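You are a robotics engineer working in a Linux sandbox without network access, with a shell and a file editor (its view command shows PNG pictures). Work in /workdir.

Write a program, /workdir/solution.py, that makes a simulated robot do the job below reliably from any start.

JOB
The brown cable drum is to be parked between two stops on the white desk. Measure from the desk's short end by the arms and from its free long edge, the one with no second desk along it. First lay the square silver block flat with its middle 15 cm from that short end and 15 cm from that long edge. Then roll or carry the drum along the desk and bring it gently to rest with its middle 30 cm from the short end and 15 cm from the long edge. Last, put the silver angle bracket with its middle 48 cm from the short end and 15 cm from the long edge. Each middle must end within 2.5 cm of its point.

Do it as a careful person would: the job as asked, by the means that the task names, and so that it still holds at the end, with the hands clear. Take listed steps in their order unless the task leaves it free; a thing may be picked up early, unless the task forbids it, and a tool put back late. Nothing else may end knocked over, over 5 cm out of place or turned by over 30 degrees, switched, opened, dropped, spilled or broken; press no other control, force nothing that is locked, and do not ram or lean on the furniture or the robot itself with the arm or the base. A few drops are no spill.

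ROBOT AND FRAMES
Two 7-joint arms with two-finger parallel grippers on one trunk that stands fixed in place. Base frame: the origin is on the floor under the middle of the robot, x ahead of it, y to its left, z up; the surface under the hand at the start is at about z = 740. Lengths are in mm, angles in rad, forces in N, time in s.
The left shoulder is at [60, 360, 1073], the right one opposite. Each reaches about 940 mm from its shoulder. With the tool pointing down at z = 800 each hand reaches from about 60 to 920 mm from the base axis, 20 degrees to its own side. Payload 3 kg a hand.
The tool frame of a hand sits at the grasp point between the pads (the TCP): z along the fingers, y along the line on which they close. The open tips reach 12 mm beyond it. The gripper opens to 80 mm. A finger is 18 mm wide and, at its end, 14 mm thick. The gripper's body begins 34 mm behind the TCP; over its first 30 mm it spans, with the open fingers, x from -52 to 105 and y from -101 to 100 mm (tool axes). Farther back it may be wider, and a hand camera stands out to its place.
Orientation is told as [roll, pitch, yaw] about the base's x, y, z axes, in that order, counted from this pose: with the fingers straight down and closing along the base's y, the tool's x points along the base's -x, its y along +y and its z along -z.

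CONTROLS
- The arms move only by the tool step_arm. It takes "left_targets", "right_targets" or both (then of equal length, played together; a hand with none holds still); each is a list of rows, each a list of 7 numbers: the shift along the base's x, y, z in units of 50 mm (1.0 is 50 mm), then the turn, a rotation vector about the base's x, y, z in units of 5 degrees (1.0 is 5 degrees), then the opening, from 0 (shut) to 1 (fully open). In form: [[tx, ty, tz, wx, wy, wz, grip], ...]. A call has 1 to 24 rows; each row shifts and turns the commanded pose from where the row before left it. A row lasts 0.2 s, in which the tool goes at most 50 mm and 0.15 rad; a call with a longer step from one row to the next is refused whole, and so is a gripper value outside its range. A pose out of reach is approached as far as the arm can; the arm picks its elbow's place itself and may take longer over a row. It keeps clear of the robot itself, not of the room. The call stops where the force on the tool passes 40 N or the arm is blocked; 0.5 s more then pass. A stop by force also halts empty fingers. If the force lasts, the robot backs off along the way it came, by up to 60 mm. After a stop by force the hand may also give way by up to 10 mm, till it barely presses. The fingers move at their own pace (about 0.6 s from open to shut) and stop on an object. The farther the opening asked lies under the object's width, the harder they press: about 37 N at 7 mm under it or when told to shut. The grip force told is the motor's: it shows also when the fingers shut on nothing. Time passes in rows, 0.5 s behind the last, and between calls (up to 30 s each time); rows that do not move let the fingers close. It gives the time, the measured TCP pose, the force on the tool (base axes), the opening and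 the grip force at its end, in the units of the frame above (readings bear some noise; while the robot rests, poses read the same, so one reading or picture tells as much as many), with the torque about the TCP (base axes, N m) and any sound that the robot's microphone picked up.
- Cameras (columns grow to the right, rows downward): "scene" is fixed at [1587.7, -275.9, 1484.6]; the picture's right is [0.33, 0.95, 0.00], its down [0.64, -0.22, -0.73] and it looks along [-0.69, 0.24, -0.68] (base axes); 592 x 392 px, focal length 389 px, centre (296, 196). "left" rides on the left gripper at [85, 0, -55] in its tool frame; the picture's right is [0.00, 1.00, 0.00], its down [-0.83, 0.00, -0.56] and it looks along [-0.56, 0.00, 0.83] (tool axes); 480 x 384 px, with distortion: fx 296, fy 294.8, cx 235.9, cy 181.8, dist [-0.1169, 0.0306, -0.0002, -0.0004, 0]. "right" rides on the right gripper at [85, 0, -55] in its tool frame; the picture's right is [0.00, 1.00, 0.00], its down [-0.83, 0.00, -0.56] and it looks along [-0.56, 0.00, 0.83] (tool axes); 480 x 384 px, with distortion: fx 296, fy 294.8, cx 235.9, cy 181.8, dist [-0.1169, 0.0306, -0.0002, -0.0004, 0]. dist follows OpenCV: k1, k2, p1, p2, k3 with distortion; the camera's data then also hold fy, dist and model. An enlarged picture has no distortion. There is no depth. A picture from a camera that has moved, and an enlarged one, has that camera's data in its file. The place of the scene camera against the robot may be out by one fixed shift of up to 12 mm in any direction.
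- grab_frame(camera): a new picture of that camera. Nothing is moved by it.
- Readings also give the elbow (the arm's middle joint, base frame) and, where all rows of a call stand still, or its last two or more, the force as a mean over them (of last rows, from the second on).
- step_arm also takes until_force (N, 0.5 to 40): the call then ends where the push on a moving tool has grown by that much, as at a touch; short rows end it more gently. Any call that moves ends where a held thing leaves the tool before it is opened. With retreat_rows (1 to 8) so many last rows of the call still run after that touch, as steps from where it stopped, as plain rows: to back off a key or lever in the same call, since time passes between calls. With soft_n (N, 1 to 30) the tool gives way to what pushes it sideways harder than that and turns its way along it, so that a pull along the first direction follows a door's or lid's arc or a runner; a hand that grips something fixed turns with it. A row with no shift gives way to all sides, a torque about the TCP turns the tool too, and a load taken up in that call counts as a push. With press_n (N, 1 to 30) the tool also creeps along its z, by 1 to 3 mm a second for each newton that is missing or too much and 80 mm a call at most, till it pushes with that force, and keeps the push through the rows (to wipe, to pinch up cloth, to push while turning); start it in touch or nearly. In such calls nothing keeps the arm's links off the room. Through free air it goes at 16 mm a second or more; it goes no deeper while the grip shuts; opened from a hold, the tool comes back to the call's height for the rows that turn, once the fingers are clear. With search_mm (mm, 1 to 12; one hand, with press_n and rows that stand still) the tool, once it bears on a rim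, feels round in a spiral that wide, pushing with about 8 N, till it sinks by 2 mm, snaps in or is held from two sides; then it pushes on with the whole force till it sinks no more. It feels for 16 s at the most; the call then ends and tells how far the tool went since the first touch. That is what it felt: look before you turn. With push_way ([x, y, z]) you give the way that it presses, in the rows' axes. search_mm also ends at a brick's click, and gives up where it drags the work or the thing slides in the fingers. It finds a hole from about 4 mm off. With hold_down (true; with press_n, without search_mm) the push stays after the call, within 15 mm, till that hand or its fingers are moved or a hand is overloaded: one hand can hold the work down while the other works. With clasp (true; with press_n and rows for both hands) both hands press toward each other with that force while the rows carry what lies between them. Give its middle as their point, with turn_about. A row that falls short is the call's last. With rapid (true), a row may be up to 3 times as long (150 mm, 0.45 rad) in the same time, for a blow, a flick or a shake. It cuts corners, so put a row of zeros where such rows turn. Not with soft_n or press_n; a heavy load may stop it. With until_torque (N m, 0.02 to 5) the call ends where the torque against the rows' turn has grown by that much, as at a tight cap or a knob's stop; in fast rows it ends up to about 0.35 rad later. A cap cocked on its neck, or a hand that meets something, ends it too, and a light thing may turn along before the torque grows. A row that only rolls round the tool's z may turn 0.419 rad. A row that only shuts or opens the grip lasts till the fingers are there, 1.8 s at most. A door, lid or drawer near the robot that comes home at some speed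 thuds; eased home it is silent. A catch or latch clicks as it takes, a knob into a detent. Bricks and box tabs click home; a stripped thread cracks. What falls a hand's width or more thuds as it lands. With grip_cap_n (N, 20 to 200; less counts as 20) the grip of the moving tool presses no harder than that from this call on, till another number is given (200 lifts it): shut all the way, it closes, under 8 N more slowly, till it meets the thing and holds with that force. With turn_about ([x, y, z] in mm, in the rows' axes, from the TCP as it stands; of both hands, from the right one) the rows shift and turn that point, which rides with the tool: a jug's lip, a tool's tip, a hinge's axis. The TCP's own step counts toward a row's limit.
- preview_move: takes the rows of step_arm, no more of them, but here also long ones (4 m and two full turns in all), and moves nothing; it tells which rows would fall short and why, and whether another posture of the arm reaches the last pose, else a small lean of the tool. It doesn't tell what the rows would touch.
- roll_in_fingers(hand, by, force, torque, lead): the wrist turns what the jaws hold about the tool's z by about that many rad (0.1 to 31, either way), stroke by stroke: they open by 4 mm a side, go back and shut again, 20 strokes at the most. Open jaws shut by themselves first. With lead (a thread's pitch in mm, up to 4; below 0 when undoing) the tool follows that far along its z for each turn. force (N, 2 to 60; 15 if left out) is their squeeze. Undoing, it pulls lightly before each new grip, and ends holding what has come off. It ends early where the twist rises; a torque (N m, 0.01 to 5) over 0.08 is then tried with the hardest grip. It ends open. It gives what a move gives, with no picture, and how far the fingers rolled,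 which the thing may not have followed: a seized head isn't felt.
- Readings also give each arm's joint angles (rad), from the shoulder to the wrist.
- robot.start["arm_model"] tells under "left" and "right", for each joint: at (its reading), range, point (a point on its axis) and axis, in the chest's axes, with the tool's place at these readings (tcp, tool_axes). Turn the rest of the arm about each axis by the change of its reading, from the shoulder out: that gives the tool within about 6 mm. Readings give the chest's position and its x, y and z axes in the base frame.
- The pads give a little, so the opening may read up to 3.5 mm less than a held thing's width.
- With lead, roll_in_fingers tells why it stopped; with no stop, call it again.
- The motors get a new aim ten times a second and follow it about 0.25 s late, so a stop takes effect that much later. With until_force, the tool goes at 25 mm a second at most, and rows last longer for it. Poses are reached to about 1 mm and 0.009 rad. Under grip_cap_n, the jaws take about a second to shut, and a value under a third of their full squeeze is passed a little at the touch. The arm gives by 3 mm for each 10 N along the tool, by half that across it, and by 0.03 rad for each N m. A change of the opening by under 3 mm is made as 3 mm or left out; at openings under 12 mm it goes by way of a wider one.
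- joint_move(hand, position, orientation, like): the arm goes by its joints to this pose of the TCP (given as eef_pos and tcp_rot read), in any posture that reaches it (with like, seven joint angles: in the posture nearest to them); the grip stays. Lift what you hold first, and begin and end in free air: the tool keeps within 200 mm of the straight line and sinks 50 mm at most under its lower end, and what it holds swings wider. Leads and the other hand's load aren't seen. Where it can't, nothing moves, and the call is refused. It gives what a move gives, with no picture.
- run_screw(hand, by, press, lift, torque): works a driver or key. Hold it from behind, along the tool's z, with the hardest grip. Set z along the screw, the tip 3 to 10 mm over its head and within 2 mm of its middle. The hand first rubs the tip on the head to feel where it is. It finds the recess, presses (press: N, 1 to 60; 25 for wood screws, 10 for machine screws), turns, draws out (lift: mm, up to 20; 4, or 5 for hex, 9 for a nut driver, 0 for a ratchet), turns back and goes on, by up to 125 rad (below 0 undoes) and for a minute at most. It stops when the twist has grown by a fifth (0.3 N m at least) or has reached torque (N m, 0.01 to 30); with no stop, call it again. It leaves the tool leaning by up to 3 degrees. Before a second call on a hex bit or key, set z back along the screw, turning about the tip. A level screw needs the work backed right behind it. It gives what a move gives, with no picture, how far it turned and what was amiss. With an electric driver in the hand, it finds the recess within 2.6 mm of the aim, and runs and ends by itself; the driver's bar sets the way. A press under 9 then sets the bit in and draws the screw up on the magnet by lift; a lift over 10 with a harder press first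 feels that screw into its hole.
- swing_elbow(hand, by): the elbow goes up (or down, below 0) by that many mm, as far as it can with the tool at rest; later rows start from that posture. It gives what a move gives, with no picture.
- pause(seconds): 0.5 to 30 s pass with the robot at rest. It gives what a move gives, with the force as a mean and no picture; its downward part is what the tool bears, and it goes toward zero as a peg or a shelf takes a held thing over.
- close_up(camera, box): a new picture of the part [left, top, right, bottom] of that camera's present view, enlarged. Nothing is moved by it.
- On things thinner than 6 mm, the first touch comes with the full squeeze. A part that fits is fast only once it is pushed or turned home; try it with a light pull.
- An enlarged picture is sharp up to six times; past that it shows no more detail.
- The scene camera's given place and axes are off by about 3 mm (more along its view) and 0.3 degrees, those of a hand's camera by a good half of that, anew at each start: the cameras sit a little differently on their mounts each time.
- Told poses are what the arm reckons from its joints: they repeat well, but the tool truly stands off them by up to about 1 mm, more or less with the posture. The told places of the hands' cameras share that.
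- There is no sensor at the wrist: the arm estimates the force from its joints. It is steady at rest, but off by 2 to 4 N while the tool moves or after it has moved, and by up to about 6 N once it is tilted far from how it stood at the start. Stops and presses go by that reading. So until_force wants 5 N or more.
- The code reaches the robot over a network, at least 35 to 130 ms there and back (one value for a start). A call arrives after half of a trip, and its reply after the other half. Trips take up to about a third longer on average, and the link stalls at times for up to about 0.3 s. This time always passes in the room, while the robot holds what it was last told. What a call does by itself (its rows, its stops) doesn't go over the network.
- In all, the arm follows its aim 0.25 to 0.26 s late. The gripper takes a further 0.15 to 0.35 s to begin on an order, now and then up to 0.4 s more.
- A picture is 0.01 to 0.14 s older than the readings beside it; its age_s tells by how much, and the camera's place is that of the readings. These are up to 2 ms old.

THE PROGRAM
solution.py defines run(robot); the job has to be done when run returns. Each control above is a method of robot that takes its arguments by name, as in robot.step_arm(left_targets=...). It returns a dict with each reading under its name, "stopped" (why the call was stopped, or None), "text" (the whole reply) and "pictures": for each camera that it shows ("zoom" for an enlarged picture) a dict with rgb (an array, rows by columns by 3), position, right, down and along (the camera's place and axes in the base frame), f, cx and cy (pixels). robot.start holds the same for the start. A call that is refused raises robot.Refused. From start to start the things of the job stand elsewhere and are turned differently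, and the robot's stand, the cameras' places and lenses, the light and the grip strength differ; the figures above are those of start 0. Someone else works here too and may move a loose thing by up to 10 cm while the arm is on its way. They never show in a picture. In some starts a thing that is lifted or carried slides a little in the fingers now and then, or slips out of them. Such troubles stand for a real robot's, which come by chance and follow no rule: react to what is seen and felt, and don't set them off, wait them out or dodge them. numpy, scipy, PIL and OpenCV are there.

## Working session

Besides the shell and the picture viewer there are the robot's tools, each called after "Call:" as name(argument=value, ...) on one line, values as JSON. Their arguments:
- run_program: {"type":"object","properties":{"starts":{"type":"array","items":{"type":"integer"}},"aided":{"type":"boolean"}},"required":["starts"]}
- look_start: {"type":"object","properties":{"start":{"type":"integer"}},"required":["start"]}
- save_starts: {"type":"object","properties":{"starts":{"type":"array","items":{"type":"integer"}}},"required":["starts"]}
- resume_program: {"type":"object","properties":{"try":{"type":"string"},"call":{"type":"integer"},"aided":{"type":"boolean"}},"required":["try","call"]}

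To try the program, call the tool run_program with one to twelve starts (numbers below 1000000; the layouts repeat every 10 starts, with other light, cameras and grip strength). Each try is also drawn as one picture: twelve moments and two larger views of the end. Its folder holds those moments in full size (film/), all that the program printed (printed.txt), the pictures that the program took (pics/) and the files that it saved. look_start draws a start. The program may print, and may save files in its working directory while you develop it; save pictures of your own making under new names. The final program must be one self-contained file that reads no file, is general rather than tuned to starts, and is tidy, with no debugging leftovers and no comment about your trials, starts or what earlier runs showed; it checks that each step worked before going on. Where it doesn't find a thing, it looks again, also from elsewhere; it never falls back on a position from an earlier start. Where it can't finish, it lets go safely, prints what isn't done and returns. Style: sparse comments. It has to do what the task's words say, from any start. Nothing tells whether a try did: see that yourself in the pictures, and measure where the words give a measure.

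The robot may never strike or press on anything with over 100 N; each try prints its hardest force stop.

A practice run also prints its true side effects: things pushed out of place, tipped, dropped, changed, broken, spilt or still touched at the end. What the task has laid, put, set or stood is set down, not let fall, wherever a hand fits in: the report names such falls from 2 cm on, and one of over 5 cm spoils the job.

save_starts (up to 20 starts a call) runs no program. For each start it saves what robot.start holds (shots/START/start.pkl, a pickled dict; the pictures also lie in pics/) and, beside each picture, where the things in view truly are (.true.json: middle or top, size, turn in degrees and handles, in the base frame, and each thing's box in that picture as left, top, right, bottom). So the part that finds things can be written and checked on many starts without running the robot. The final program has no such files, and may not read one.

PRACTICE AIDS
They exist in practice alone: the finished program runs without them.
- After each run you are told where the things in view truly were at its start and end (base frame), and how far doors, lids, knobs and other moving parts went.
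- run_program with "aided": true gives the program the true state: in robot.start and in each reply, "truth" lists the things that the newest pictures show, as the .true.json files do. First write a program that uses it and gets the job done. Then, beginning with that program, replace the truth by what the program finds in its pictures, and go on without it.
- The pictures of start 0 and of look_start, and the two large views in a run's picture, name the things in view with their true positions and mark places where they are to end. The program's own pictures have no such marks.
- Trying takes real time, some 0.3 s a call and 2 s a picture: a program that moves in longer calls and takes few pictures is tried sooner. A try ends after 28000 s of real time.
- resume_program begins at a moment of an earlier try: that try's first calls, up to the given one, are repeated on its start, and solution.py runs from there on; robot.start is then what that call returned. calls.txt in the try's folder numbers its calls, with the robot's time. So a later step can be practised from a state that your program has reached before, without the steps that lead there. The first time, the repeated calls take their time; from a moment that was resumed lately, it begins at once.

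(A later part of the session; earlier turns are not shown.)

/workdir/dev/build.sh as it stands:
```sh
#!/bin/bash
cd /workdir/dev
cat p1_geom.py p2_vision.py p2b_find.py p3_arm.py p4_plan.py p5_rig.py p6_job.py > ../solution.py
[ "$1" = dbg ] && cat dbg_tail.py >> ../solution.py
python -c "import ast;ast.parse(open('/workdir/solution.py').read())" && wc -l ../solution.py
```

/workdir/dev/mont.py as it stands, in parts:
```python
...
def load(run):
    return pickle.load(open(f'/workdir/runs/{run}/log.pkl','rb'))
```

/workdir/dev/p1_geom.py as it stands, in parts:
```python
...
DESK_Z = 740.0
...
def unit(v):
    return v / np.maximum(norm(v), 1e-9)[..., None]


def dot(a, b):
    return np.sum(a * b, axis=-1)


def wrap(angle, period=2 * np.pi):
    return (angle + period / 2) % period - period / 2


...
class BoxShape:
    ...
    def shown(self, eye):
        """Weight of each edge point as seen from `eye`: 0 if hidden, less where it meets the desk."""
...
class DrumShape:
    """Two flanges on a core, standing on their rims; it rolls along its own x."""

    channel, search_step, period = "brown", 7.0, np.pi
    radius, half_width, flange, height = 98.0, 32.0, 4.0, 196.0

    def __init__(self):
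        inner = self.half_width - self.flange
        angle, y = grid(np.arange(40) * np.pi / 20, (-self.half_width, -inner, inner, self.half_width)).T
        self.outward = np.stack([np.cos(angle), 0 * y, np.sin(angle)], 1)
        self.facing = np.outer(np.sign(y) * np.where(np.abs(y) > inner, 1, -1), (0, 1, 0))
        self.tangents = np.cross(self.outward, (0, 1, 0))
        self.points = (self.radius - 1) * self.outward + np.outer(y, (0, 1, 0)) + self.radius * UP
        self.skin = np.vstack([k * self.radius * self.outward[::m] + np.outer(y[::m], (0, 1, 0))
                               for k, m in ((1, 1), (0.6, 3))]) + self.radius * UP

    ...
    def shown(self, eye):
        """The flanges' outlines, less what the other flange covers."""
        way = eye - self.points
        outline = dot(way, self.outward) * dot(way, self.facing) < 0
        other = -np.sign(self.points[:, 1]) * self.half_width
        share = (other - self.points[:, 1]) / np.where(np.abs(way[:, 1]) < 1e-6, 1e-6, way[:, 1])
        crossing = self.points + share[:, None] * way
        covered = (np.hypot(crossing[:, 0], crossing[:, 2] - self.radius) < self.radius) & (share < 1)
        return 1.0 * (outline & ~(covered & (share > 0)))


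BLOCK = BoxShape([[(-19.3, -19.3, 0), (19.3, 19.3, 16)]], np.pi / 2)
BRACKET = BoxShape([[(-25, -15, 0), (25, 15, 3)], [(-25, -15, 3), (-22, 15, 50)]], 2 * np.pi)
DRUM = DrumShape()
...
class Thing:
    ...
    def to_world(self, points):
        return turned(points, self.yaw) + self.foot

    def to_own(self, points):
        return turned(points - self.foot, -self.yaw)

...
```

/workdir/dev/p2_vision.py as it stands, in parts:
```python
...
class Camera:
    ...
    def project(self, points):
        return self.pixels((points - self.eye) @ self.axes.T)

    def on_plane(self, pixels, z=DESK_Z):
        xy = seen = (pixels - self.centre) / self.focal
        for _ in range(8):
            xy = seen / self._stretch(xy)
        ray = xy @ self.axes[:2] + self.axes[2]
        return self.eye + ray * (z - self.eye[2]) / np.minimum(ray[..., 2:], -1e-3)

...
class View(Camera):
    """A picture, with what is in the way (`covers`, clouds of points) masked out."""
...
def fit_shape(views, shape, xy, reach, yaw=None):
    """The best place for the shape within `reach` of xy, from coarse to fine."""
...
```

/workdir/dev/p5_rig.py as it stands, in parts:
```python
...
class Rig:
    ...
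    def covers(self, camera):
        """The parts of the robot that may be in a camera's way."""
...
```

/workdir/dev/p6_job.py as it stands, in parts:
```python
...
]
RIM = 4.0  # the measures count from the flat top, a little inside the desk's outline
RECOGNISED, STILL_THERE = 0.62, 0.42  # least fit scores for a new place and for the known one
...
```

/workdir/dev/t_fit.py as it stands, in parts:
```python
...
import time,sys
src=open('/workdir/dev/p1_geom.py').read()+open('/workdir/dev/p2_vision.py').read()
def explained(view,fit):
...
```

```bash
cd /workdir && cut -c1-230 runs/007_start30/notes.txt
```

```text
[1] t=1.0 left n=2 [505, 223, 1000] [0, 0, 0] F=[0.4, 0.3, 0.1] w=80.0 g=0.1 q=[0.2, -0.2, 0.1, 2.4, 0.0, 0.8, 0.3]  stop=None
[2] t=3.3 left n=8 [431, 300, 1180] [0, 25, 0] F=[-0.7, -0.4, 0.8] w=80.0 g=0.1 q=[0.1, -0.3, -0.0, 2.1, 0.1, 1.8, 0.1] | right n=8 [430, -301, 1180] [0, 25, 0] F=[0.2, 1.2, 1.5] w=80.0 g=0.0 q=[0.2, -0.3, -0.1, 2.1, 0.0, 1.8, 0.1
[3] grab_frame {'camera': 'left'}
[4] grab_frame {'camera': 'right'}
[5] t=5.7 left n=7 [600, 249, 1149] [0, 6, 0] F=[-0.1, 0.6, 1.7] w=80.0 g=0.1 q=[0.2, 0.0, 0.0, 1.8, 0.0, 1.4, 0.2] | right n=7 [600, -249, 1150] [0, 6, 0] F=[0.3, -0.4, -0.1] w=80.0 g=0.0 q=[0.2, 0.0, -0.0, 1.8, 0.0, 1.4, 0.2]  s
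[6] grab_frame {'camera': 'left'}
[7] grab_frame {'camera': 'right'}
[8] grab_frame {'camera': 'scene'}
    fit cable drum n=1 reach=105 at [699.0, 153.0] -> [703.3, 99.8] yaw=89 score=0.53 err=[-3.7, 0.8] dyaw=-1.1
    fit cable drum n=1 reach=105 at [634.0, 47.0] -> [713.6, 60.7] yaw=108 score=0.18 err=[6.6, -38.3] dyaw=18.0
    fit cable drum n=1 reach=105 at [699.0, 95.0] -> [705.7, 99.9] yaw=90 score=0.81 err=[-1.3, 0.9] dyaw=0.0
    fit cable drum n=1 reach=105 at [687.0, 50.0] -> [708.1, 97.9] yaw=90 score=0.72 err=[1.1, -1.1] dyaw=0.0
    fit cable drum n=1 reach=105 at [700.0, 103.0] -> [705.7, 101.7] yaw=90 score=0.77 err=[-1.3, 2.7] dyaw=0.0
[9] close_up {'camera': 'left', 'box': [7, 71, 260, 274]}
    fit cable drum n=1 reach=105 at [706.0, 100.0] -> [705.7, 99.9] yaw=90 score=0.86 err=[-1.3, 0.9] dyaw=0.0
[10] close_up {'camera': 'right', 'box': [229, 37, 376, 155]}
    fit motor mount block n=1 reach=35 at [620.0, -145.0] -> [623.5, -145.6] yaw=77 score=0.87 err=[1.5, 0.4] dyaw=-0.1
    fit angle bracket n=1 reach=35 at [620.0, -145.0] -> [620.4, -146.9] yaw=76 score=0.43 err=[-28.6, -432.9] dyaw=-148.9
[11] close_up {'camera': 'right', 'box': [193, 207, 304, 296]}
    fit motor mount block n=1 reach=35 at [935.0, -225.0] -> [955.4, -228.5] yaw=1 score=0.23 err=[333.4, -82.5] dyaw=14.5
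    fit angle bracket n=1 reach=35 at [935.0, -225.0] -> [961.2, -257.4] yaw=355 score=0.19 err=[312.2, -543.4] dyaw=129.7
[12] close_up {'camera': 'left', 'box': [198, 61, 341, 175]}
    fit motor mount block n=1 reach=35 at [650.0, 300.0] -> [643.6, 276.1] yaw=44 score=0.46 err=[21.6, 422.1] dyaw=-33.1
    fit angle bracket n=1 reach=35 at [650.0, 300.0] -> [647.5, 285.8] yaw=225 score=0.77 err=[-1.5, -0.2] dyaw=-0.0
[13] t=12.9 left n=11 [400, 481, 1150] [0, 0, 0] F=[0.9, 0.3, 0.3] w=80.0 g=0.0 q=[-0.1, -0.7, -0.2, 2.5, -0.1, 1.3, -0.2]  stop=None
[14] t=17.3 right n=19 [630, -237, 1120] [0, 12, -90] F=[-0.5, -0.1, 0.1] w=80.0 g=0.0 q=[0.2, 0.1, -0.1, 1.9, 0.2, 1.2, 1.6]  stop=None
[15] grab_frame {'camera': 'right'}
  PLAN block right open=66 pick=[624.0, -146.0, 754.0] [0.0, 0.0, -13.0] place=[693.0, -236.0, 754.0] [0.0, 0.0, 0.0] via=[] cost=0.1 clutter=[[935.0, -225.0]] corner=[539.6, -390.4] yaw=90.1
[16] t=21.8 right n=16 [624, -145, 1000] [0, 0, -13] F=[2.0, -1.7, 0.6] w=65.9 g=0.1 q=[0.3, 0.2, 0.1, 1.9, -0.0, 1.0, 0.6]  stop=None
[17] close_up {'camera': 'right', 'box': [147, 12, 324, 154]}
    fit motor mount block n=1 reach=30 at [624.0, -146.0] -> [623.5, -145.2] yaw=77 score=0.87 err=[1.5, 0.8] dyaw=-0.1
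[18] t=24.0 right n=7 [624, -146, 810] [0, 0, -14] F=[0.3, 0.4, 0.7] w=65.9 g=0.0 q=[0.3, 0.6, 0.1, 2.0, -0.1, 0.6, 0.6]  stop=None
[19] close_up {'camera': 'right', 'box': [50, 41, 420, 337]}
    fit motor mount block n=1 reach=30 at [624.0, -145.0] -> [622.4, -144.9] yaw=78 score=0.87 err=[0.4, 1.1] dyaw=1.0
[20] t=25.3 right n=2 [622, -146, 809] [0, 0, -12] F=[0.7, 0.1, 1.2] w=65.9 g=0.0 q=[0.3, 0.6, 0.1, 2.0, -0.1, 0.6, 0.6]  stop=None
[21] t=28.2 right n=6 [622, -144, 754] [0, 0, -12] F=[1.4, 0.7, 1.2] w=65.9 g=0.0 q=[0.3, 0.7, 0.1, 2.0, -0.1, 0.5, 0.6] 10 stop=None
[22] t=30.0 right n=4 [622, -144, 754] [0, 0, -12] F=[1.5, 0.7, 1.2] w=39.4 g=35.1 q=[0.3, 0.7, 0.1, 2.0, -0.1, 0.5, 0.6]  stop=None
[23] t=31.6 right n=5 [622, -145, 780] [0, 0, -12] F=[-0.1, -0.1, -1.6] w=39.4 g=34.9 q=[0.3, 0.6, 0.1, 2.0, -0.1, 0.5, 0.6]  stop=None
[24] t=34.5 right n=11 [693, -236, 780] [0, 0, 0] F=[1.8, 1.1, -0.8] w=39.4 g=34.9 q=[0.1, 0.7, 0.1, 1.8, -0.1, 0.6, 0.3]  stop=None
[25] t=37.5 right n=16 [694, -235, 754] [0, 0, 0] F=[1.8, 0.6, 0.7] w=39.4 g=34.7 q=[0.1, 0.8, 0.1, 1.8, -0.1, 0.6, 0.3] 6 stop=stopped in row 12 (right hand): the force on the tool changed by as much as was asked; the commanded p
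[26] t=39.3 right n=4 [694, -235, 754] [0, 0, 0] F=[1.8, 0.5, 0.9] w=65.6 g=0.1 q=[0.1, 0.8, 0.1, 1.8, -0.1, 0.6, 0.3]  stop=None
[27] t=41.1 right n=6 [694, -236, 809] [0, 0, 0] F=[0.8, -0.5, -1.7] w=65.6 g=0.0 q=[0.1, 0.7, 0.1, 1.8, -0.1, 0.7, 0.2]  stop=None
[28] close_up {'camera': 'right', 'box': [47, 41, 419, 339]}
    fit motor mount block n=1 reach=30 at [693.0, -236.0] -> [694.5, -235.2] yaw=0 score=0.89 err=[0.5, 0.8] dyaw=0.0
>>> The block stands 2 mm from its point.
  PLAN drum left open=80 pick=[706.0, 100.0, 909.0] [0.0, 0.0, -90.0] place=[693.0, -86.0, 909.0] [0.0, 0.0, -90.0] via=[] cost=0.6 clutter=[[935.0, -225.0]] corner=[539.6, -390.4] yaw=90.1
[29] t=43.6 right n=7 [694, -236, 1000] [0, 0, 0] F=[1.6, -0.4, -1.5] w=65.6 g=0.1 q=[0.1, 0.4, 0.1, 1.8, -0.0, 1.0, 0.2]  stop=None
[30] t=47.2 right n=15 [400, -480, 1149] [0, 0, 0] F=[1.6, 0.2, 0.1] w=65.6 g=0.0 q=[-0.2, -0.6, -0.1, 2.5, -0.1, 1.3, -0.3]  stop=None
[31] t=51.6 left n=19 [705, 100, 1000] [0, 0, -90] F=[1.6, 0.6, 1.1] w=80.0 g=0.0 q=[0.4, 0.5, 0.0, 1.5, -0.0, 1.1, -1.2]  stop=None
[32] grab_frame {'camera': 'left'}
    fit cable drum n=1 reach=30 at [706.0, 100.0] -> [707.9, 95.5] yaw=90 score=0.46 err=[0.9, -3.5] dyaw=0.0
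[33] close_up {'camera': 'left', 'box': [175, 243, 284, 330]}
    fit motor mount block n=1 reach=30 at [694.0, -235.0] -> [694.9, -232.7] yaw=0 score=0.81 err=[0.9, 3.3] dyaw=0.0
[34] t=53.1 left n=2 [706, 100, 964] [0, 0, -90] F=[-1.1, 0.6, 2.2] w=80.0 g=0.1 q=[0.4, 0.6, 0.0, 1.6, -0.0, 1.0, -1.2]  stop=None
[35] grab_frame {'camera': 'left'}
    fit cable drum n=1 reach=30 at [708.0, 95.0] -> [707.6, 95.6] yaw=90 score=0.43 err=[0.6, -3.4] dyaw=0.0
[36] t=54.4 left n=2 [707, 96, 964] [0, 0, -90] F=[-1.1, -0.4, 2.0] w=80.0 g=0.0 q=[0.4, 0.6, 0.0, 1.5, -0.0, 1.0, -1.2]  stop=None
[37] t=57.3 left n=6 [708, 96, 910] [0, 0, -90] F=[-1.4, -0.4, 1.7] w=80.0 g=0.1 q=[0.4, 0.6, 0.0, 1.6, -0.0, 0.9, -1.2] 10 stop=None
[38] t=59.0 left n=4 [707, 96, 910] [0, 0, -90] F=[-1.6, 0.4, 1.9] w=64.0 g=35.0 q=[0.4, 0.6, 0.0, 1.6, -0.0, 0.9, -1.2]  stop=None
[39] t=60.6 left n=5 [708, 95, 933] [0, 0, -90] F=[-0.2, -1.3, -4.1] w=64.0 g=34.9 q=[0.4, 0.6, 0.0, 1.6, -0.0, 1.0, -1.2]  stop=None
[40] t=64.8 left n=18 [694, -86, 935] [0, 0, -90] F=[-1.1, 1.1, -3.0] w=64.0 g=35.3 q=[0.6, 0.9, 0.0, 1.0, -0.0, 1.2, -0.9]  stop=None
[41] t=68.0 left n=17 [694, -86, 910] [0, 0, -90] F=[-2.2, 0.2, -1.2] w=64.0 g=34.7 q=[0.6, 0.9, 0.0, 1.1, -0.0, 1.2, -0.9] 6 stop=stopped in row 13 (left hand): the force on the tool changed by as much as was asked; the commanded
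[42] t=69.8 left n=4 [694, -86, 910] [0, 0, -90] F=[-2.2, -0.3, 0.3] w=80.0 g=0.1 q=[0.6, 0.9, 0.0, 1.1, -0.0, 1.2, -0.9]  stop=None
[43] t=71.6 left n=6 [693, -86, 965] [0, 0, -90] F=[-1.1, 0.3, 1.3] w=80.0 g=0.0 q=[0.6, 0.9, 0.1, 1.0, -0.0, 1.3, -0.9]  stop=None
[44] grab_frame {'camera': 'left'}
    fit cable drum n=1 reach=30 at [693.0, -86.0] -> [693.9, -86.8] yaw=90 score=0.42 err=[0.9, -4.8] dyaw=0.0
>>> The drum stands 1 mm from its point.
  PLAN bracket left open=36 pick=[664.0, 302.0, 767.0] [0.0, 0.0, -45.0] place=[716.0, 94.0, 767.0] [0.0, 0.0, -90.0] via=[] cost=0.4 clutter=[[935.0, -225.0]] corner=[539.6, -390.4] yaw=90.1
[45] t=73.6 left n=2 [693, -86, 1000] [0, 0, -90] F=[0.3, 1.4, -0.2] w=36.2 g=0.1 q=[0.6, 0.9, 0.1, 0.9, -0.0, 1.3, -0.9]  stop=None
[46] t=77.0 left n=14 [664, 303, 1000] [0, 0, -45] F=[0.0, -2.7, 0.5] w=36.2 g=0.1 q=[0.2, 0.2, -0.2, 1.9, 0.0, 1.0, -0.7]  stop=None
[47] close_up {'camera': 'left', 'box': [115, 12, 307, 165]}
    fit angle bracket n=1 reach=30 at [648.0, 286.0] -> [648.2, 286.5] yaw=225 score=0.82 err=[-0.8, 0.5] dyaw=-0.0
[48] t=79.5 left n=7 [665, 302, 822] [0, 0, -45] F=[0.3, -0.1, 1.5] w=36.2 g=0.1 q=[0.2, 0.6, -0.1, 2.0, 0.1, 0.6, -0.8]  stop=None
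[49] grab_frame {'camera': 'left'}
    fit angle bracket n=1 reach=30 at [648.0, 286.0] -> [648.2, 287.5] yaw=226 score=0.83 err=[-0.8, 1.5] dyaw=1.1
[50] t=81.0 left n=2 [664, 304, 822] [0, 0, -44] F=[-1.6, -1.4, 0.3] w=36.2 g=0.1 q=[0.2, 0.6, -0.1, 2.0, 0.1, 0.6, -0.8]  stop=None
[51] t=83.9 left n=6 [665, 304, 767] [0, 0, -44] F=[-1.4, -1.8, -0.2] w=36.2 g=0.0 q=[0.2, 0.7, -0.1, 2.0, 0.2, 0.5, -0.8] 10 stop=None
[52] t=85.7 left n=4 [665, 304, 767] [0, 0, -44] F=[-1.2, -1.7, -0.1] w=2.6 g=35.1 q=[0.2, 0.7, -0.1, 2.0, 0.2, 0.5, -0.8]  stop=None
[53] t=87.3 left n=5 [664, 304, 792] [0, 0, -43] F=[0.2, -0.1, -1.6] w=2.6 g=34.6 q=[0.2, 0.6, -0.1, 2.0, 0.1, 0.6, -0.8]  stop=None
[54] t=90.6 left n=13 [690, 199, 792] [0, 0, -67] F=[0.3, -0.6, -1.6] w=2.6 g=35.1 q=[0.3, 0.7, -0.1, 1.8, 0.1, 0.6, -0.9]  stop=None
[55] t=93.8 left n=13 [717, 94, 792] [0, 0, -90] F=[-1.0, -1.2, 0.8] w=2.6 g=34.8 q=[0.3, 0.9, 0.0, 1.5, -0.0, 0.8, -1.2]  stop=None
[56] t=96.9 left n=16 [717, 94, 767] [0, 0, -90] F=[0.1, -0.2, 2.3] w=2.6 g=35.4 q=[0.3, 0.9, 0.0, 1.5, -0.0, 0.7, -1.2] 6 stop=stopped in row 13 (left hand): the force on the tool changed by as much as was asked; the commanded po
[57] t=98.8 left n=4 [717, 94, 767] [0, 0, -90] F=[0.1, -0.1, 1.5] w=35.5 g=0.0 q=[0.3, 0.9, 0.0, 1.5, -0.0, 0.7, -1.2]  stop=None
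[58] t=100.6 left n=6 [716, 95, 821] [0, 0, -90] F=[-0.3, -0.9, -0.2] w=35.5 g=0.2 q=[0.3, 0.8, 0.1, 1.5, -0.0, 0.8, -1.2]  stop=None
[59] grab_frame {'camera': 'left'}
    fit angle bracket n=1 reach=30 at [693.0, 94.0] -> [693.9, 93.5] yaw=180 score=0.79 err=[0.9, 0.5] dyaw=0.0
>>> The bracket stands 1 mm from its point.
[60] grab_frame {'camera': 'left'}
    fit angle bracket n=1 reach=30 at [694.0, 93.0] -> [693.9, 93.5] yaw=180 score=0.77 err=[0.9, 0.5] dyaw=0.0
[61] t=103.5 left n=7 [716, 94, 1000] [0, 0, -90] F=[0.9, -0.4, 0.4] w=35.5 g=0.0 q=[0.3, 0.6, 0.1, 1.5, -0.0, 1.1, -1.2]  stop=None
[62] t=105.1 left n=5 [690, -18, 1021] [0, -8, -90] F=[-0.3, 0.2, 2.0] w=35.5 g=0.0 q=[0.4, 0.6, 0.2, 1.4, 0.0, 1.1, -1.1]  stop=None
[63] grab_frame {'camera': 'left'}
    fit cable drum n=1 reach=30 at [694.0, -87.0] -> [693.3, -85.6] yaw=90 score=0.52 err=[0.3, -3.6] dyaw=-0.4
[64] close_up {'camera': 'right', 'box': [311, 174, 402, 246]}
    fit motor mount block n=1 reach=30 at [695.0, -233.0] -> [694.9, -236.2] yaw=-1 score=0.83 err=[0.9, -0.2] dyaw=-1.1
[65] t=110.6 left n=22 [400, 481, 1149] [0, 0, 0] F=[-0.6, 0.3, 2.5] w=35.5 g=0.0 q=[-0.1, -0.6, -0.2, 2.5, -0.1, 1.3, -0.2]  stop=None
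>>> Done.
```

View /workdir/runs/007_start30/film.png

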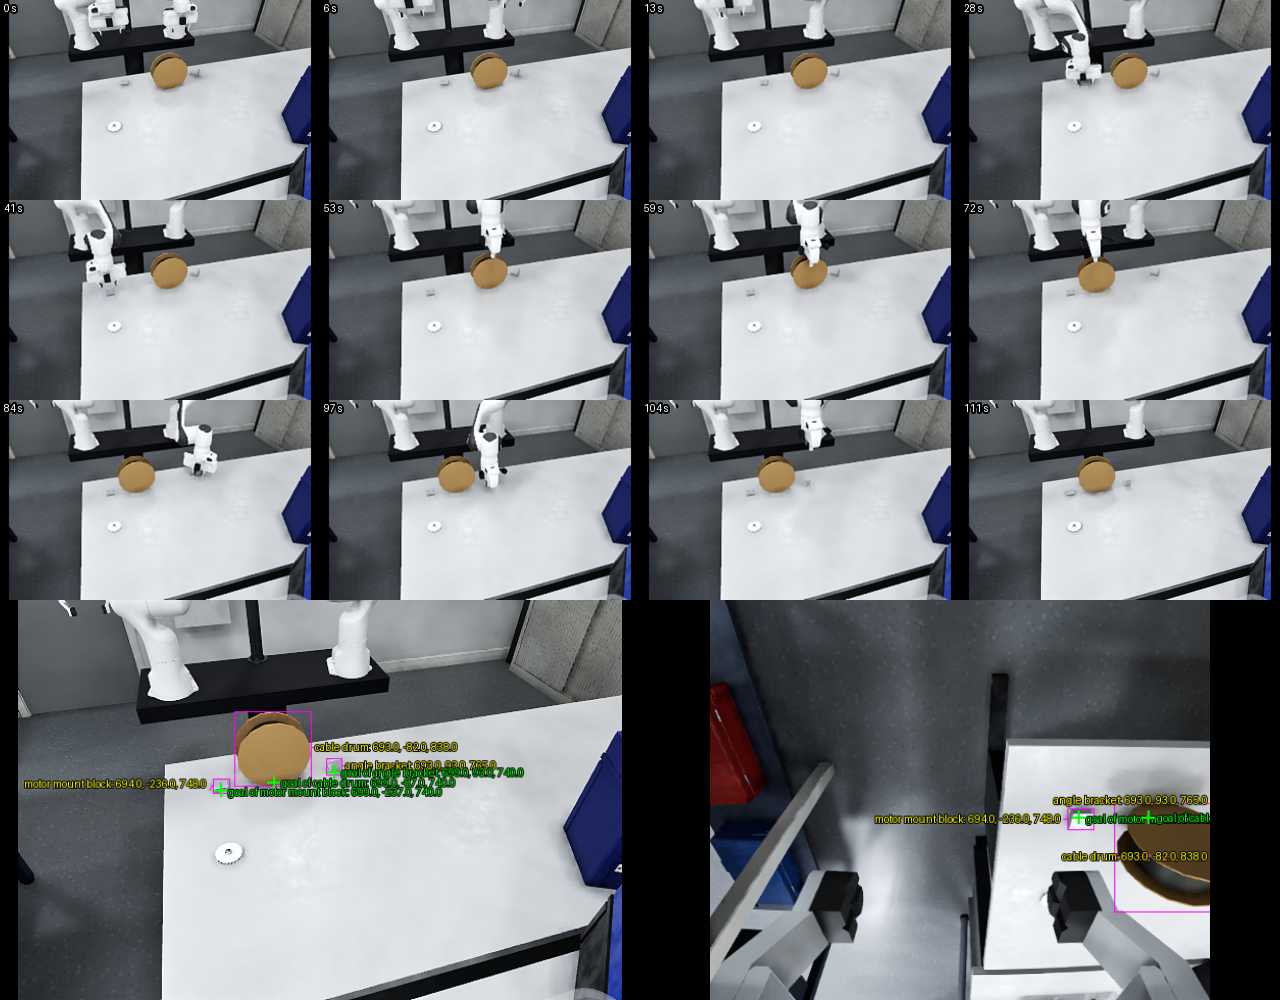

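```bash
cd /workdir/dev && cat > ov.py <<'EOF'
import sys,pickle
exec(''.join(open(f'/workdir/dev/{f}.py').read() for f in ('p1_geom','p2_vision','p2b_find','p3_arm','p4_plan','p5_rig','p6_job')))
NAMES={'motor mount block':BLOCK,'cable drum':DRUM,'angle bracket':BRACKET}
def getlog(run): return pickle.load(open(f'/workdir/runs/{run}/log.pkl','rb'))
def true_things(res):
    return [Thing(NAMES[t['name']],*t['centre'][:2],np.radians(t['yaw']+90*(t['name']=='angle bracket'))) for t in res.get('truth') or [] if t['name'] in NAMES]
def pic_of(log,i):
    return list(log[i][2]['pictures'].values())[0]
def overlay(pic,things,k=2):
    im=cv2.resize(np.asarray(pic['rgb']),None,fx=k,fy=k,interpolation=cv2.INTER_CUBIC); cam=Camera(pic)
    for t in things:
        w=t.shape.shown(t.to_own(cam.eye))
        for p in cam.project(t.to_world(t.shape.points[w>0])):
            cv2.circle(im,tuple(((p+.5)*k).astype(int).tolist()),2,(0,255,0),-1)
    return im
if __name__=='__main__':
    log=getlog(sys.argv[1])
    ims=[overlay(pic_of(log,int(i)),true_things(log[int(i)][2])) for i in sys.argv[2:]]
    ims=[cv2.resize(i,(960,768)) for i in ims]
    while len(ims)%2: ims.append(ims[0]*0)
    cv2.imwrite('/workdir/dev/ov.png',np.vstack([np.hstack(ims[i:i+2]) for i in range(0,len(ims),2)])[...,::-1])
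EOF
python ov.py 007_start30 32 35 44 63
```

```text
(no output)
```

View /workdir/dev/ov.png

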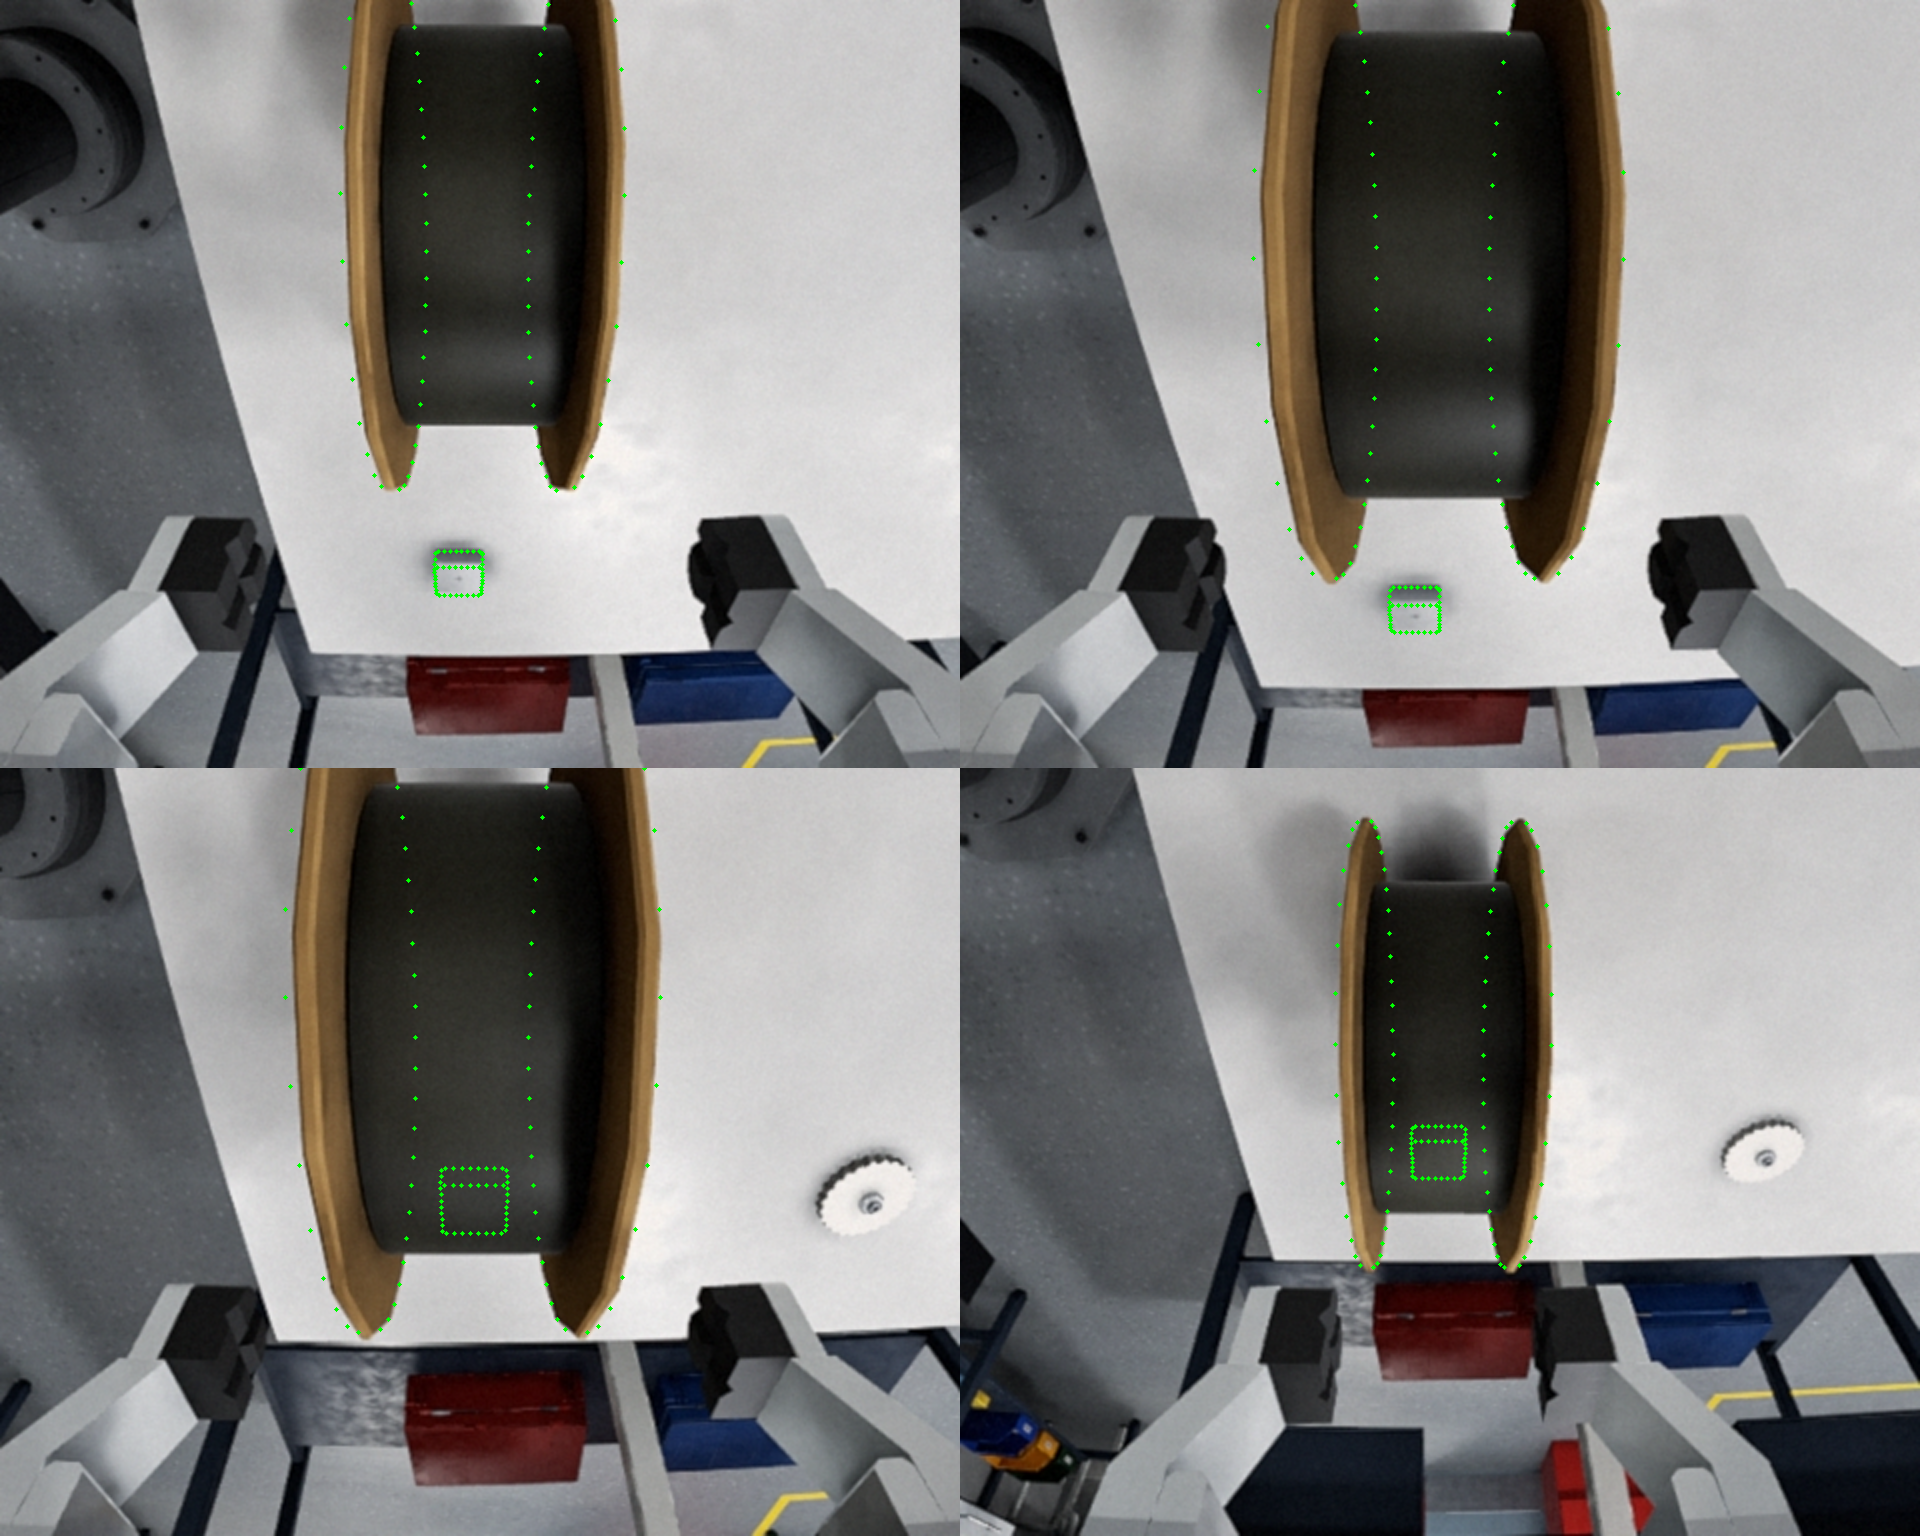

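```bash
cd /workdir/dev && cat > t_core.py <<'EOF'
from ov import *
log=getlog('007_start30')
for i,rows,col in ((32,(25,425),475),(35,(33,497),475),(63,(882-768,1213-768),480)):
    cam=Camera(pic_of(log,i)); d=[t for t in true_things(log[i][2]) if t.shape is DRUM][0]
    for r in rows:
        p=cam.on_plane(np.array([col/2,r/2.]),DESK_Z); a=d.to_own(cam.eye)-(0,0,98); b=d.to_own(p)-(0,0,98)
        w=unit((b-a)[[0,2]]); print(i,abs(a[0]*w[1]-a[2]*w[0]))
EOF
python t_core.py
python - <<'EOF'
s=open('/workdir/dev/p1_geom.py').read()
s=s.replace("radius, half_width, flange, height = 98.0, 32.0, 4.0, 196.0","radius, core, half_width, flange, height = 98.0, 78.0, 32.0, 4.0, 196.0")
s=s.replace('''        """The flanges' outlines, less what the other flange covers."""''','''        """The flanges' outlines, less what the other flange and the core cover."""''')
s=s.replace('''        return 1.0 * (outline & ~(covered & (share > 0)))''','''        inward = dot(unit(way * (1, 0, 1)), self.outward) < -np.sqrt(1 - (self.core / self.radius) ** 2)
        return 1.0 * (outline & ~(covered & (share > 0)) & ~(inward & (dot(way, self.facing) > 0) & (self.facing[:, 1] * self.points[:, 1] < 0)))''')
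open('/workdir/dev/p1_geom.py','w').write(s)
EOF
cat > t_dr.py <<'EOF'
from ov import *
log=getlog('007_start30')
for i in (3,6,7,8,9,32,35,44,63):
    v=View(pic_of(log,i),[]); d=[t for t in true_things(log[i][2]) if t.shape is DRUM][0]
    f=fit_shape([v],DRUM,d.xy+(11,-7),30); print(i,(f.xy-d.xy).round(1),np.degrees(wrap(f.yaw-d.yaw,np.pi)).round(1),f.score.round(2))
EOF
python t_dr.py
```

```text
32 73.16040064638236
32 73.810045810253
35 72.66184081759029
35 73.59111431422592
63 73.22298565796504
63 73.83715336035206
3 [-2.2  1.2] 0.0 0.47
6 [-0.8  0.8] 0.0 0.83
7 [ 1.  -1.3] 0.0 0.77
8 [-1.2  2.2] 0.0 0.77
9 [-0.8  0.8] 0.0 0.88
32 [ 1. -3.] 0.0 0.77
35 [ 1.  -3.8] 0.0 0.73
44 [ 0.2 -7.2] -0.8 0.65
63 [ 1.  -2.7] 0.0 0.83
```

```bash
cd /workdir/dev && python - <<'EOF'
s=open('p1_geom.py').read()
s=s.replace("98.0, 78.0, 32.0","98.0, 74.0, 32.0")
s=s.replace('''        self.facing = np.outer(np.sign(y) * np.where(np.abs(y) > inner, 1, -1), (0, 1, 0))
''','''        self.inside = np.abs(y) == inner
        self.facing = np.outer(np.sign(y) * np.where(self.inside, -1, 1), (0, 1, 0))
''')
a=s.index("        inward = dot(unit(way"); b=s.index("\n\n",a)
s=s[:a]+'''        through_core = dot(unit(way * (1, 0, 1)), self.outward) < -np.sqrt(1 - (self.core / self.radius) ** 2)
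        return 1.0 * (outline & ~(covered & (share > 0)) & ~(through_core & self.inside))'''+s[b:]
open('p1_geom.py','w').write(s)
s=open('p6_job.py').read()
s=s.replace("RIM = 4.0","RIM = 5.0")
open('p6_job.py','w').write(s)
EOF
python t_dr.py; ./build.sh dbg
```

```text
3 [-2.2  1.2] 0.0 0.47
6 [-0.8  0.8] 0.0 0.83
7 [ 1.  -1.3] 0.0 0.76
8 [-1.2  2.2] 0.0 0.77
9 [-0.8  0.8] 0.0 0.88
32 [ 0.2 -2.7] 0.0 0.73
35 [ 1.  -3.8] 0.0 0.7
44 [ 0.2 -7.2] -0.8 0.63
63 [ 1.  -2.7] 0.0 0.83
1266 ../solution.py
```

Call:
run_program(starts=[31,32,33,34,35,36,37,38,39], aided=true)

```text
start 31: the program ran to its end; ended at 120 s after 67 calls; force stops 0; side effects: none; picture: runs/008_start31/film.png
truly, at the start (base frame, mm): motor mount block middle [693.0, -136.0, 748.0], turned -47.0 degrees; white desk top [900.0, 0.0, 740.0], turned 90.0 degrees; cable drum middle [725.0, 66.0, 838.0], turned 90.0 degrees; angle bracket middle [670.0, 335.0, 765.0], turned -46.0 degrees
truly, at the end (base frame, mm): motor mount block middle [694.0, -335.0, 748.0], turned -90.0 degrees; white desk top [900.0, 0.0, 740.0], turned 90.0 degrees; cable drum middle [694.0, -183.0, 838.0], turned 90.0 degrees; angle bracket middle [692.0, -5.0, 765.0], turned -90.0 degrees
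The block stands 1 mm from its point.
The drum stands 7 mm from its point.
The bracket stands 6 mm from its point.
Done.

start 32: the program ran to its end; ended at 141 s after 72 calls; force stops 0; side effects: none; picture: runs/008_start32/film.png
truly, at the start (base frame, mm): motor mount block middle [571.0, 15.0, 748.0], turned 46.0 degrees; white desk top [700.0, -250.0, 740.0], turned 0.0 degrees; cable drum middle [617.0, -363.0, 838.0], turned 0.0 degrees; angle bracket middle [861.0, -183.0, 765.0], turned -62.0 degrees
truly, at the end (base frame, mm): motor mount block middle [365.0, -44.0, 748.0], turned 89.0 degrees; white desk top [700.0, -250.0, 740.0], turned 0.0 degrees; cable drum middle [518.0, -43.0, 838.0], turned -1.0 degrees; angle bracket middle [697.0, -45.0, 765.0], turned 60.0 degrees; nylon gear middle [383.0, -300.0, 747.0], turned 0.0 degrees
The block stands 0 mm from its point.
The drum stands 1 mm from its point.
The bracket stands 3 mm from its point.
Done.

start 33: the program ran to its end; ended at 128 s after 74 calls; force stops 0; side effects: none; picture: runs/008_start33/film.png
truly, at the start (base frame, mm): motor mount block middle [598.0, 86.0, 748.0], turned 60.0 degrees; white desk top [900.0, 0.0, 740.0], turned 90.0 degrees; cable drum middle [845.0, 146.0, 838.0], turned 90.0 degrees; angle bracket middle [690.0, 242.0, 765.0], turned 159.0 degrees; nylon gear middle [950.0, -113.0, 747.0], turned 90.0 degrees
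truly, at the end (base frame, mm): motor mount block middle [695.0, -336.0, 748.0], turned 89.0 degrees; white desk top [900.0, 0.0, 740.0], turned 90.0 degrees; cable drum middle [695.0, -183.0, 838.0], turned 90.0 degrees; angle bracket middle [696.0, -6.0, 765.0], turned 90.0 degrees
The block stands 2 mm from its point.
The drum stands 6 mm from its point.
The bracket stands 2 mm from its point.
Done.

start 34: the program ran to its end; ended at 147 s after 75 calls; force stops 0; side effects: none; picture: runs/008_start34/film.png
truly, at the start (base frame, mm): motor mount block middle [456.0, -18.0, 748.0], turned -159.0 degrees; white desk top [700.0, -200.0, 740.0], turned 0.0 degrees; cable drum middle [642.0, -28.0, 838.0], turned 0.0 degrees; angle bracket middle [779.0, 115.0, 765.0], turned 62.0 degrees; nylon gear middle [450.0, -185.0, 747.0], turned 0.0 degrees
truly, at the end (base frame, mm): motor mount block middle [367.0, 4.0, 748.0], turned -179.0 degrees; white desk top [700.0, -200.0, 740.0], turned 0.0 degrees; cable drum middle [510.0, 4.0, 838.0], turned 0.0 degrees; angle bracket middle [693.0, 5.0, 765.0], turned -180.0 degrees
The block stands 1 mm from its point.
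The drum stands 1 mm from its point.
The bracket stands 2 mm from its point.
Done.

start 35: the program ran to its end; ended at 133 s after 71 calls; force stops 0; side effects: none; picture: runs/008_start35/film.png
truly, at the start (base frame, mm): motor mount block middle [663.0, 18.0, 748.0], turned 129.0 degrees; white desk top [950.0, -50.0, 740.0], turned 90.0 degrees; cable drum middle [748.0, 18.0, 838.0], turned 90.0 degrees; angle bracket middle [698.0, 339.0, 765.0], turned -71.0 degrees
truly, at the end (base frame, mm): motor mount block middle [745.0, -383.0, 748.0], turned 92.0 degrees; white desk top [950.0, -50.0, 740.0], turned 90.0 degrees; cable drum middle [744.0, -234.0, 838.0], turned 90.0 degrees; angle bracket middle [745.0, -54.0, 765.0], turned -90.0 degrees
The block stands 2 mm from its point.
The drum stands 3 mm from its point.
The bracket stands 2 mm from its point.
Done.

start 36: the program ran to its end; ended at 156 s after 89 calls; force stops 0; side effects: none; picture: runs/008_start36/film.png
truly, at the start (base frame, mm): motor mount block middle [802.0, -78.0, 748.0], turned -56.0 degrees; white desk top [900.0, 0.0, 740.0], turned 90.0 degrees; cable drum middle [853.0, 101.0, 838.0], turned 90.0 degrees; angle bracket middle [747.0, 328.0, 765.0], turned -35.0 degrees
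truly, at the end (base frame, mm): motor mount block middle [700.0, -336.0, 748.0], turned -91.0 degrees; white desk top [900.0, 0.0, 740.0], turned 90.0 degrees; cable drum middle [693.0, -187.0, 840.0], turned 90.0 degrees; angle bracket middle [695.0, -6.0, 765.0], turned -90.0 degrees
The block stands 2 mm from its point.
The drum stands 17 mm from its point.
The drum stands 1 mm from its point.
The bracket stands 2 mm from its point.
Done.

start 37: the program ran to its end; ended at 161 s after 104 calls; force stops 0; side effects: none; picture: runs/008_start37/film.png
truly, at the start (base frame, mm): motor mount block middle [688.0, -245.0, 748.0], turned 67.0 degrees; white desk top [900.0, 0.0, 740.0], turned 90.0 degrees; cable drum middle [779.0, -78.0, 838.0], turned 90.0 degrees; angle bracket middle [743.0, 400.0, 765.0], turned -51.0 degrees
truly, at the end (base frame, mm): motor mount block middle [696.0, -335.0, 748.0], turned 89.0 degrees; white desk top [900.0, 0.0, 740.0], turned 90.0 degrees; cable drum middle [701.0, -184.0, 840.0], turned 90.0 degrees; angle bracket middle [698.0, -4.0, 765.0], turned -90.0 degrees
Looking again: a move was stopped (stopped in row 7 (right hand): the held thing left the tool; the commanded pose is now the measured one).
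The block stands 2 mm from its point.
The drum stands 16 mm from its point.
The drum stands 6 mm from its point.
The bracket stands 3 mm from its point.
Done.

start 38: the program ran to its end; ended at 134 s after 70 calls; force stops 0; side effects: none; picture: runs/008_start38/film.png
truly, at the start (base frame, mm): motor mount block middle [539.0, -56.0, 748.0], turned -100.0 degrees; white desk top [700.0, -200.0, 740.0], turned 0.0 degrees; cable drum middle [750.0, -64.0, 838.0], turned 0.0 degrees; angle bracket middle [756.0, 20.0, 765.0], turned 126.0 degrees; nylon gear middle [360.0, -250.0, 747.0], turned 0.0 degrees
truly, at the end (base frame, mm): motor mount block middle [364.0, 4.0, 748.0], turned -90.0 degrees; white desk top [700.0, -200.0, 740.0], turned 0.0 degrees; cable drum middle [516.0, 8.0, 840.0], turned 0.0 degrees; angle bracket middle [690.0, 2.0, 765.0], turned 30.0 degrees
The block stands 3 mm from its point.
The drum stands 4 mm from its point.
The bracket stands 4 mm from its point.
Done.

start 39: the program ran to its end; ended at 137 s after 72 calls; force stops 0; side effects: none; picture: runs/008_start39/film.png
truly, at the start (base frame, mm): motor mount block middle [580.0, -188.0, 748.0], turned -170.0 degrees; white desk top [700.0, -150.0, 740.0], turned 0.0 degrees; cable drum middle [828.0, -380.0, 838.0], turned 0.0 degrees; angle bracket middle [650.0, -109.0, 765.0], turned 64.0 degrees; nylon gear middle [450.0, -338.0, 747.0], turned 0.0 degrees
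truly, at the end (base frame, mm): motor mount block middle [364.0, 53.0, 748.0], turned -180.0 degrees; white desk top [700.0, -150.0, 740.0], turned 0.0 degrees; cable drum middle [500.0, 52.0, 840.0], turned 0.0 degrees; angle bracket middle [694.0, 56.0, 765.0], turned 30.0 degrees; nylon gear middle [450.0, -338.0, 747.0], turned 0.0 degrees
truly, parts that move: blue tool box lid turns from 0 (shut) to 100 (open) degrees: -0 at the start, -0 to -0 on the way, -0 at the end
The block stands 0 mm from its point.
The drum stands 9 mm from its point.
The bracket stands 3 mm from its point.
Done.
```

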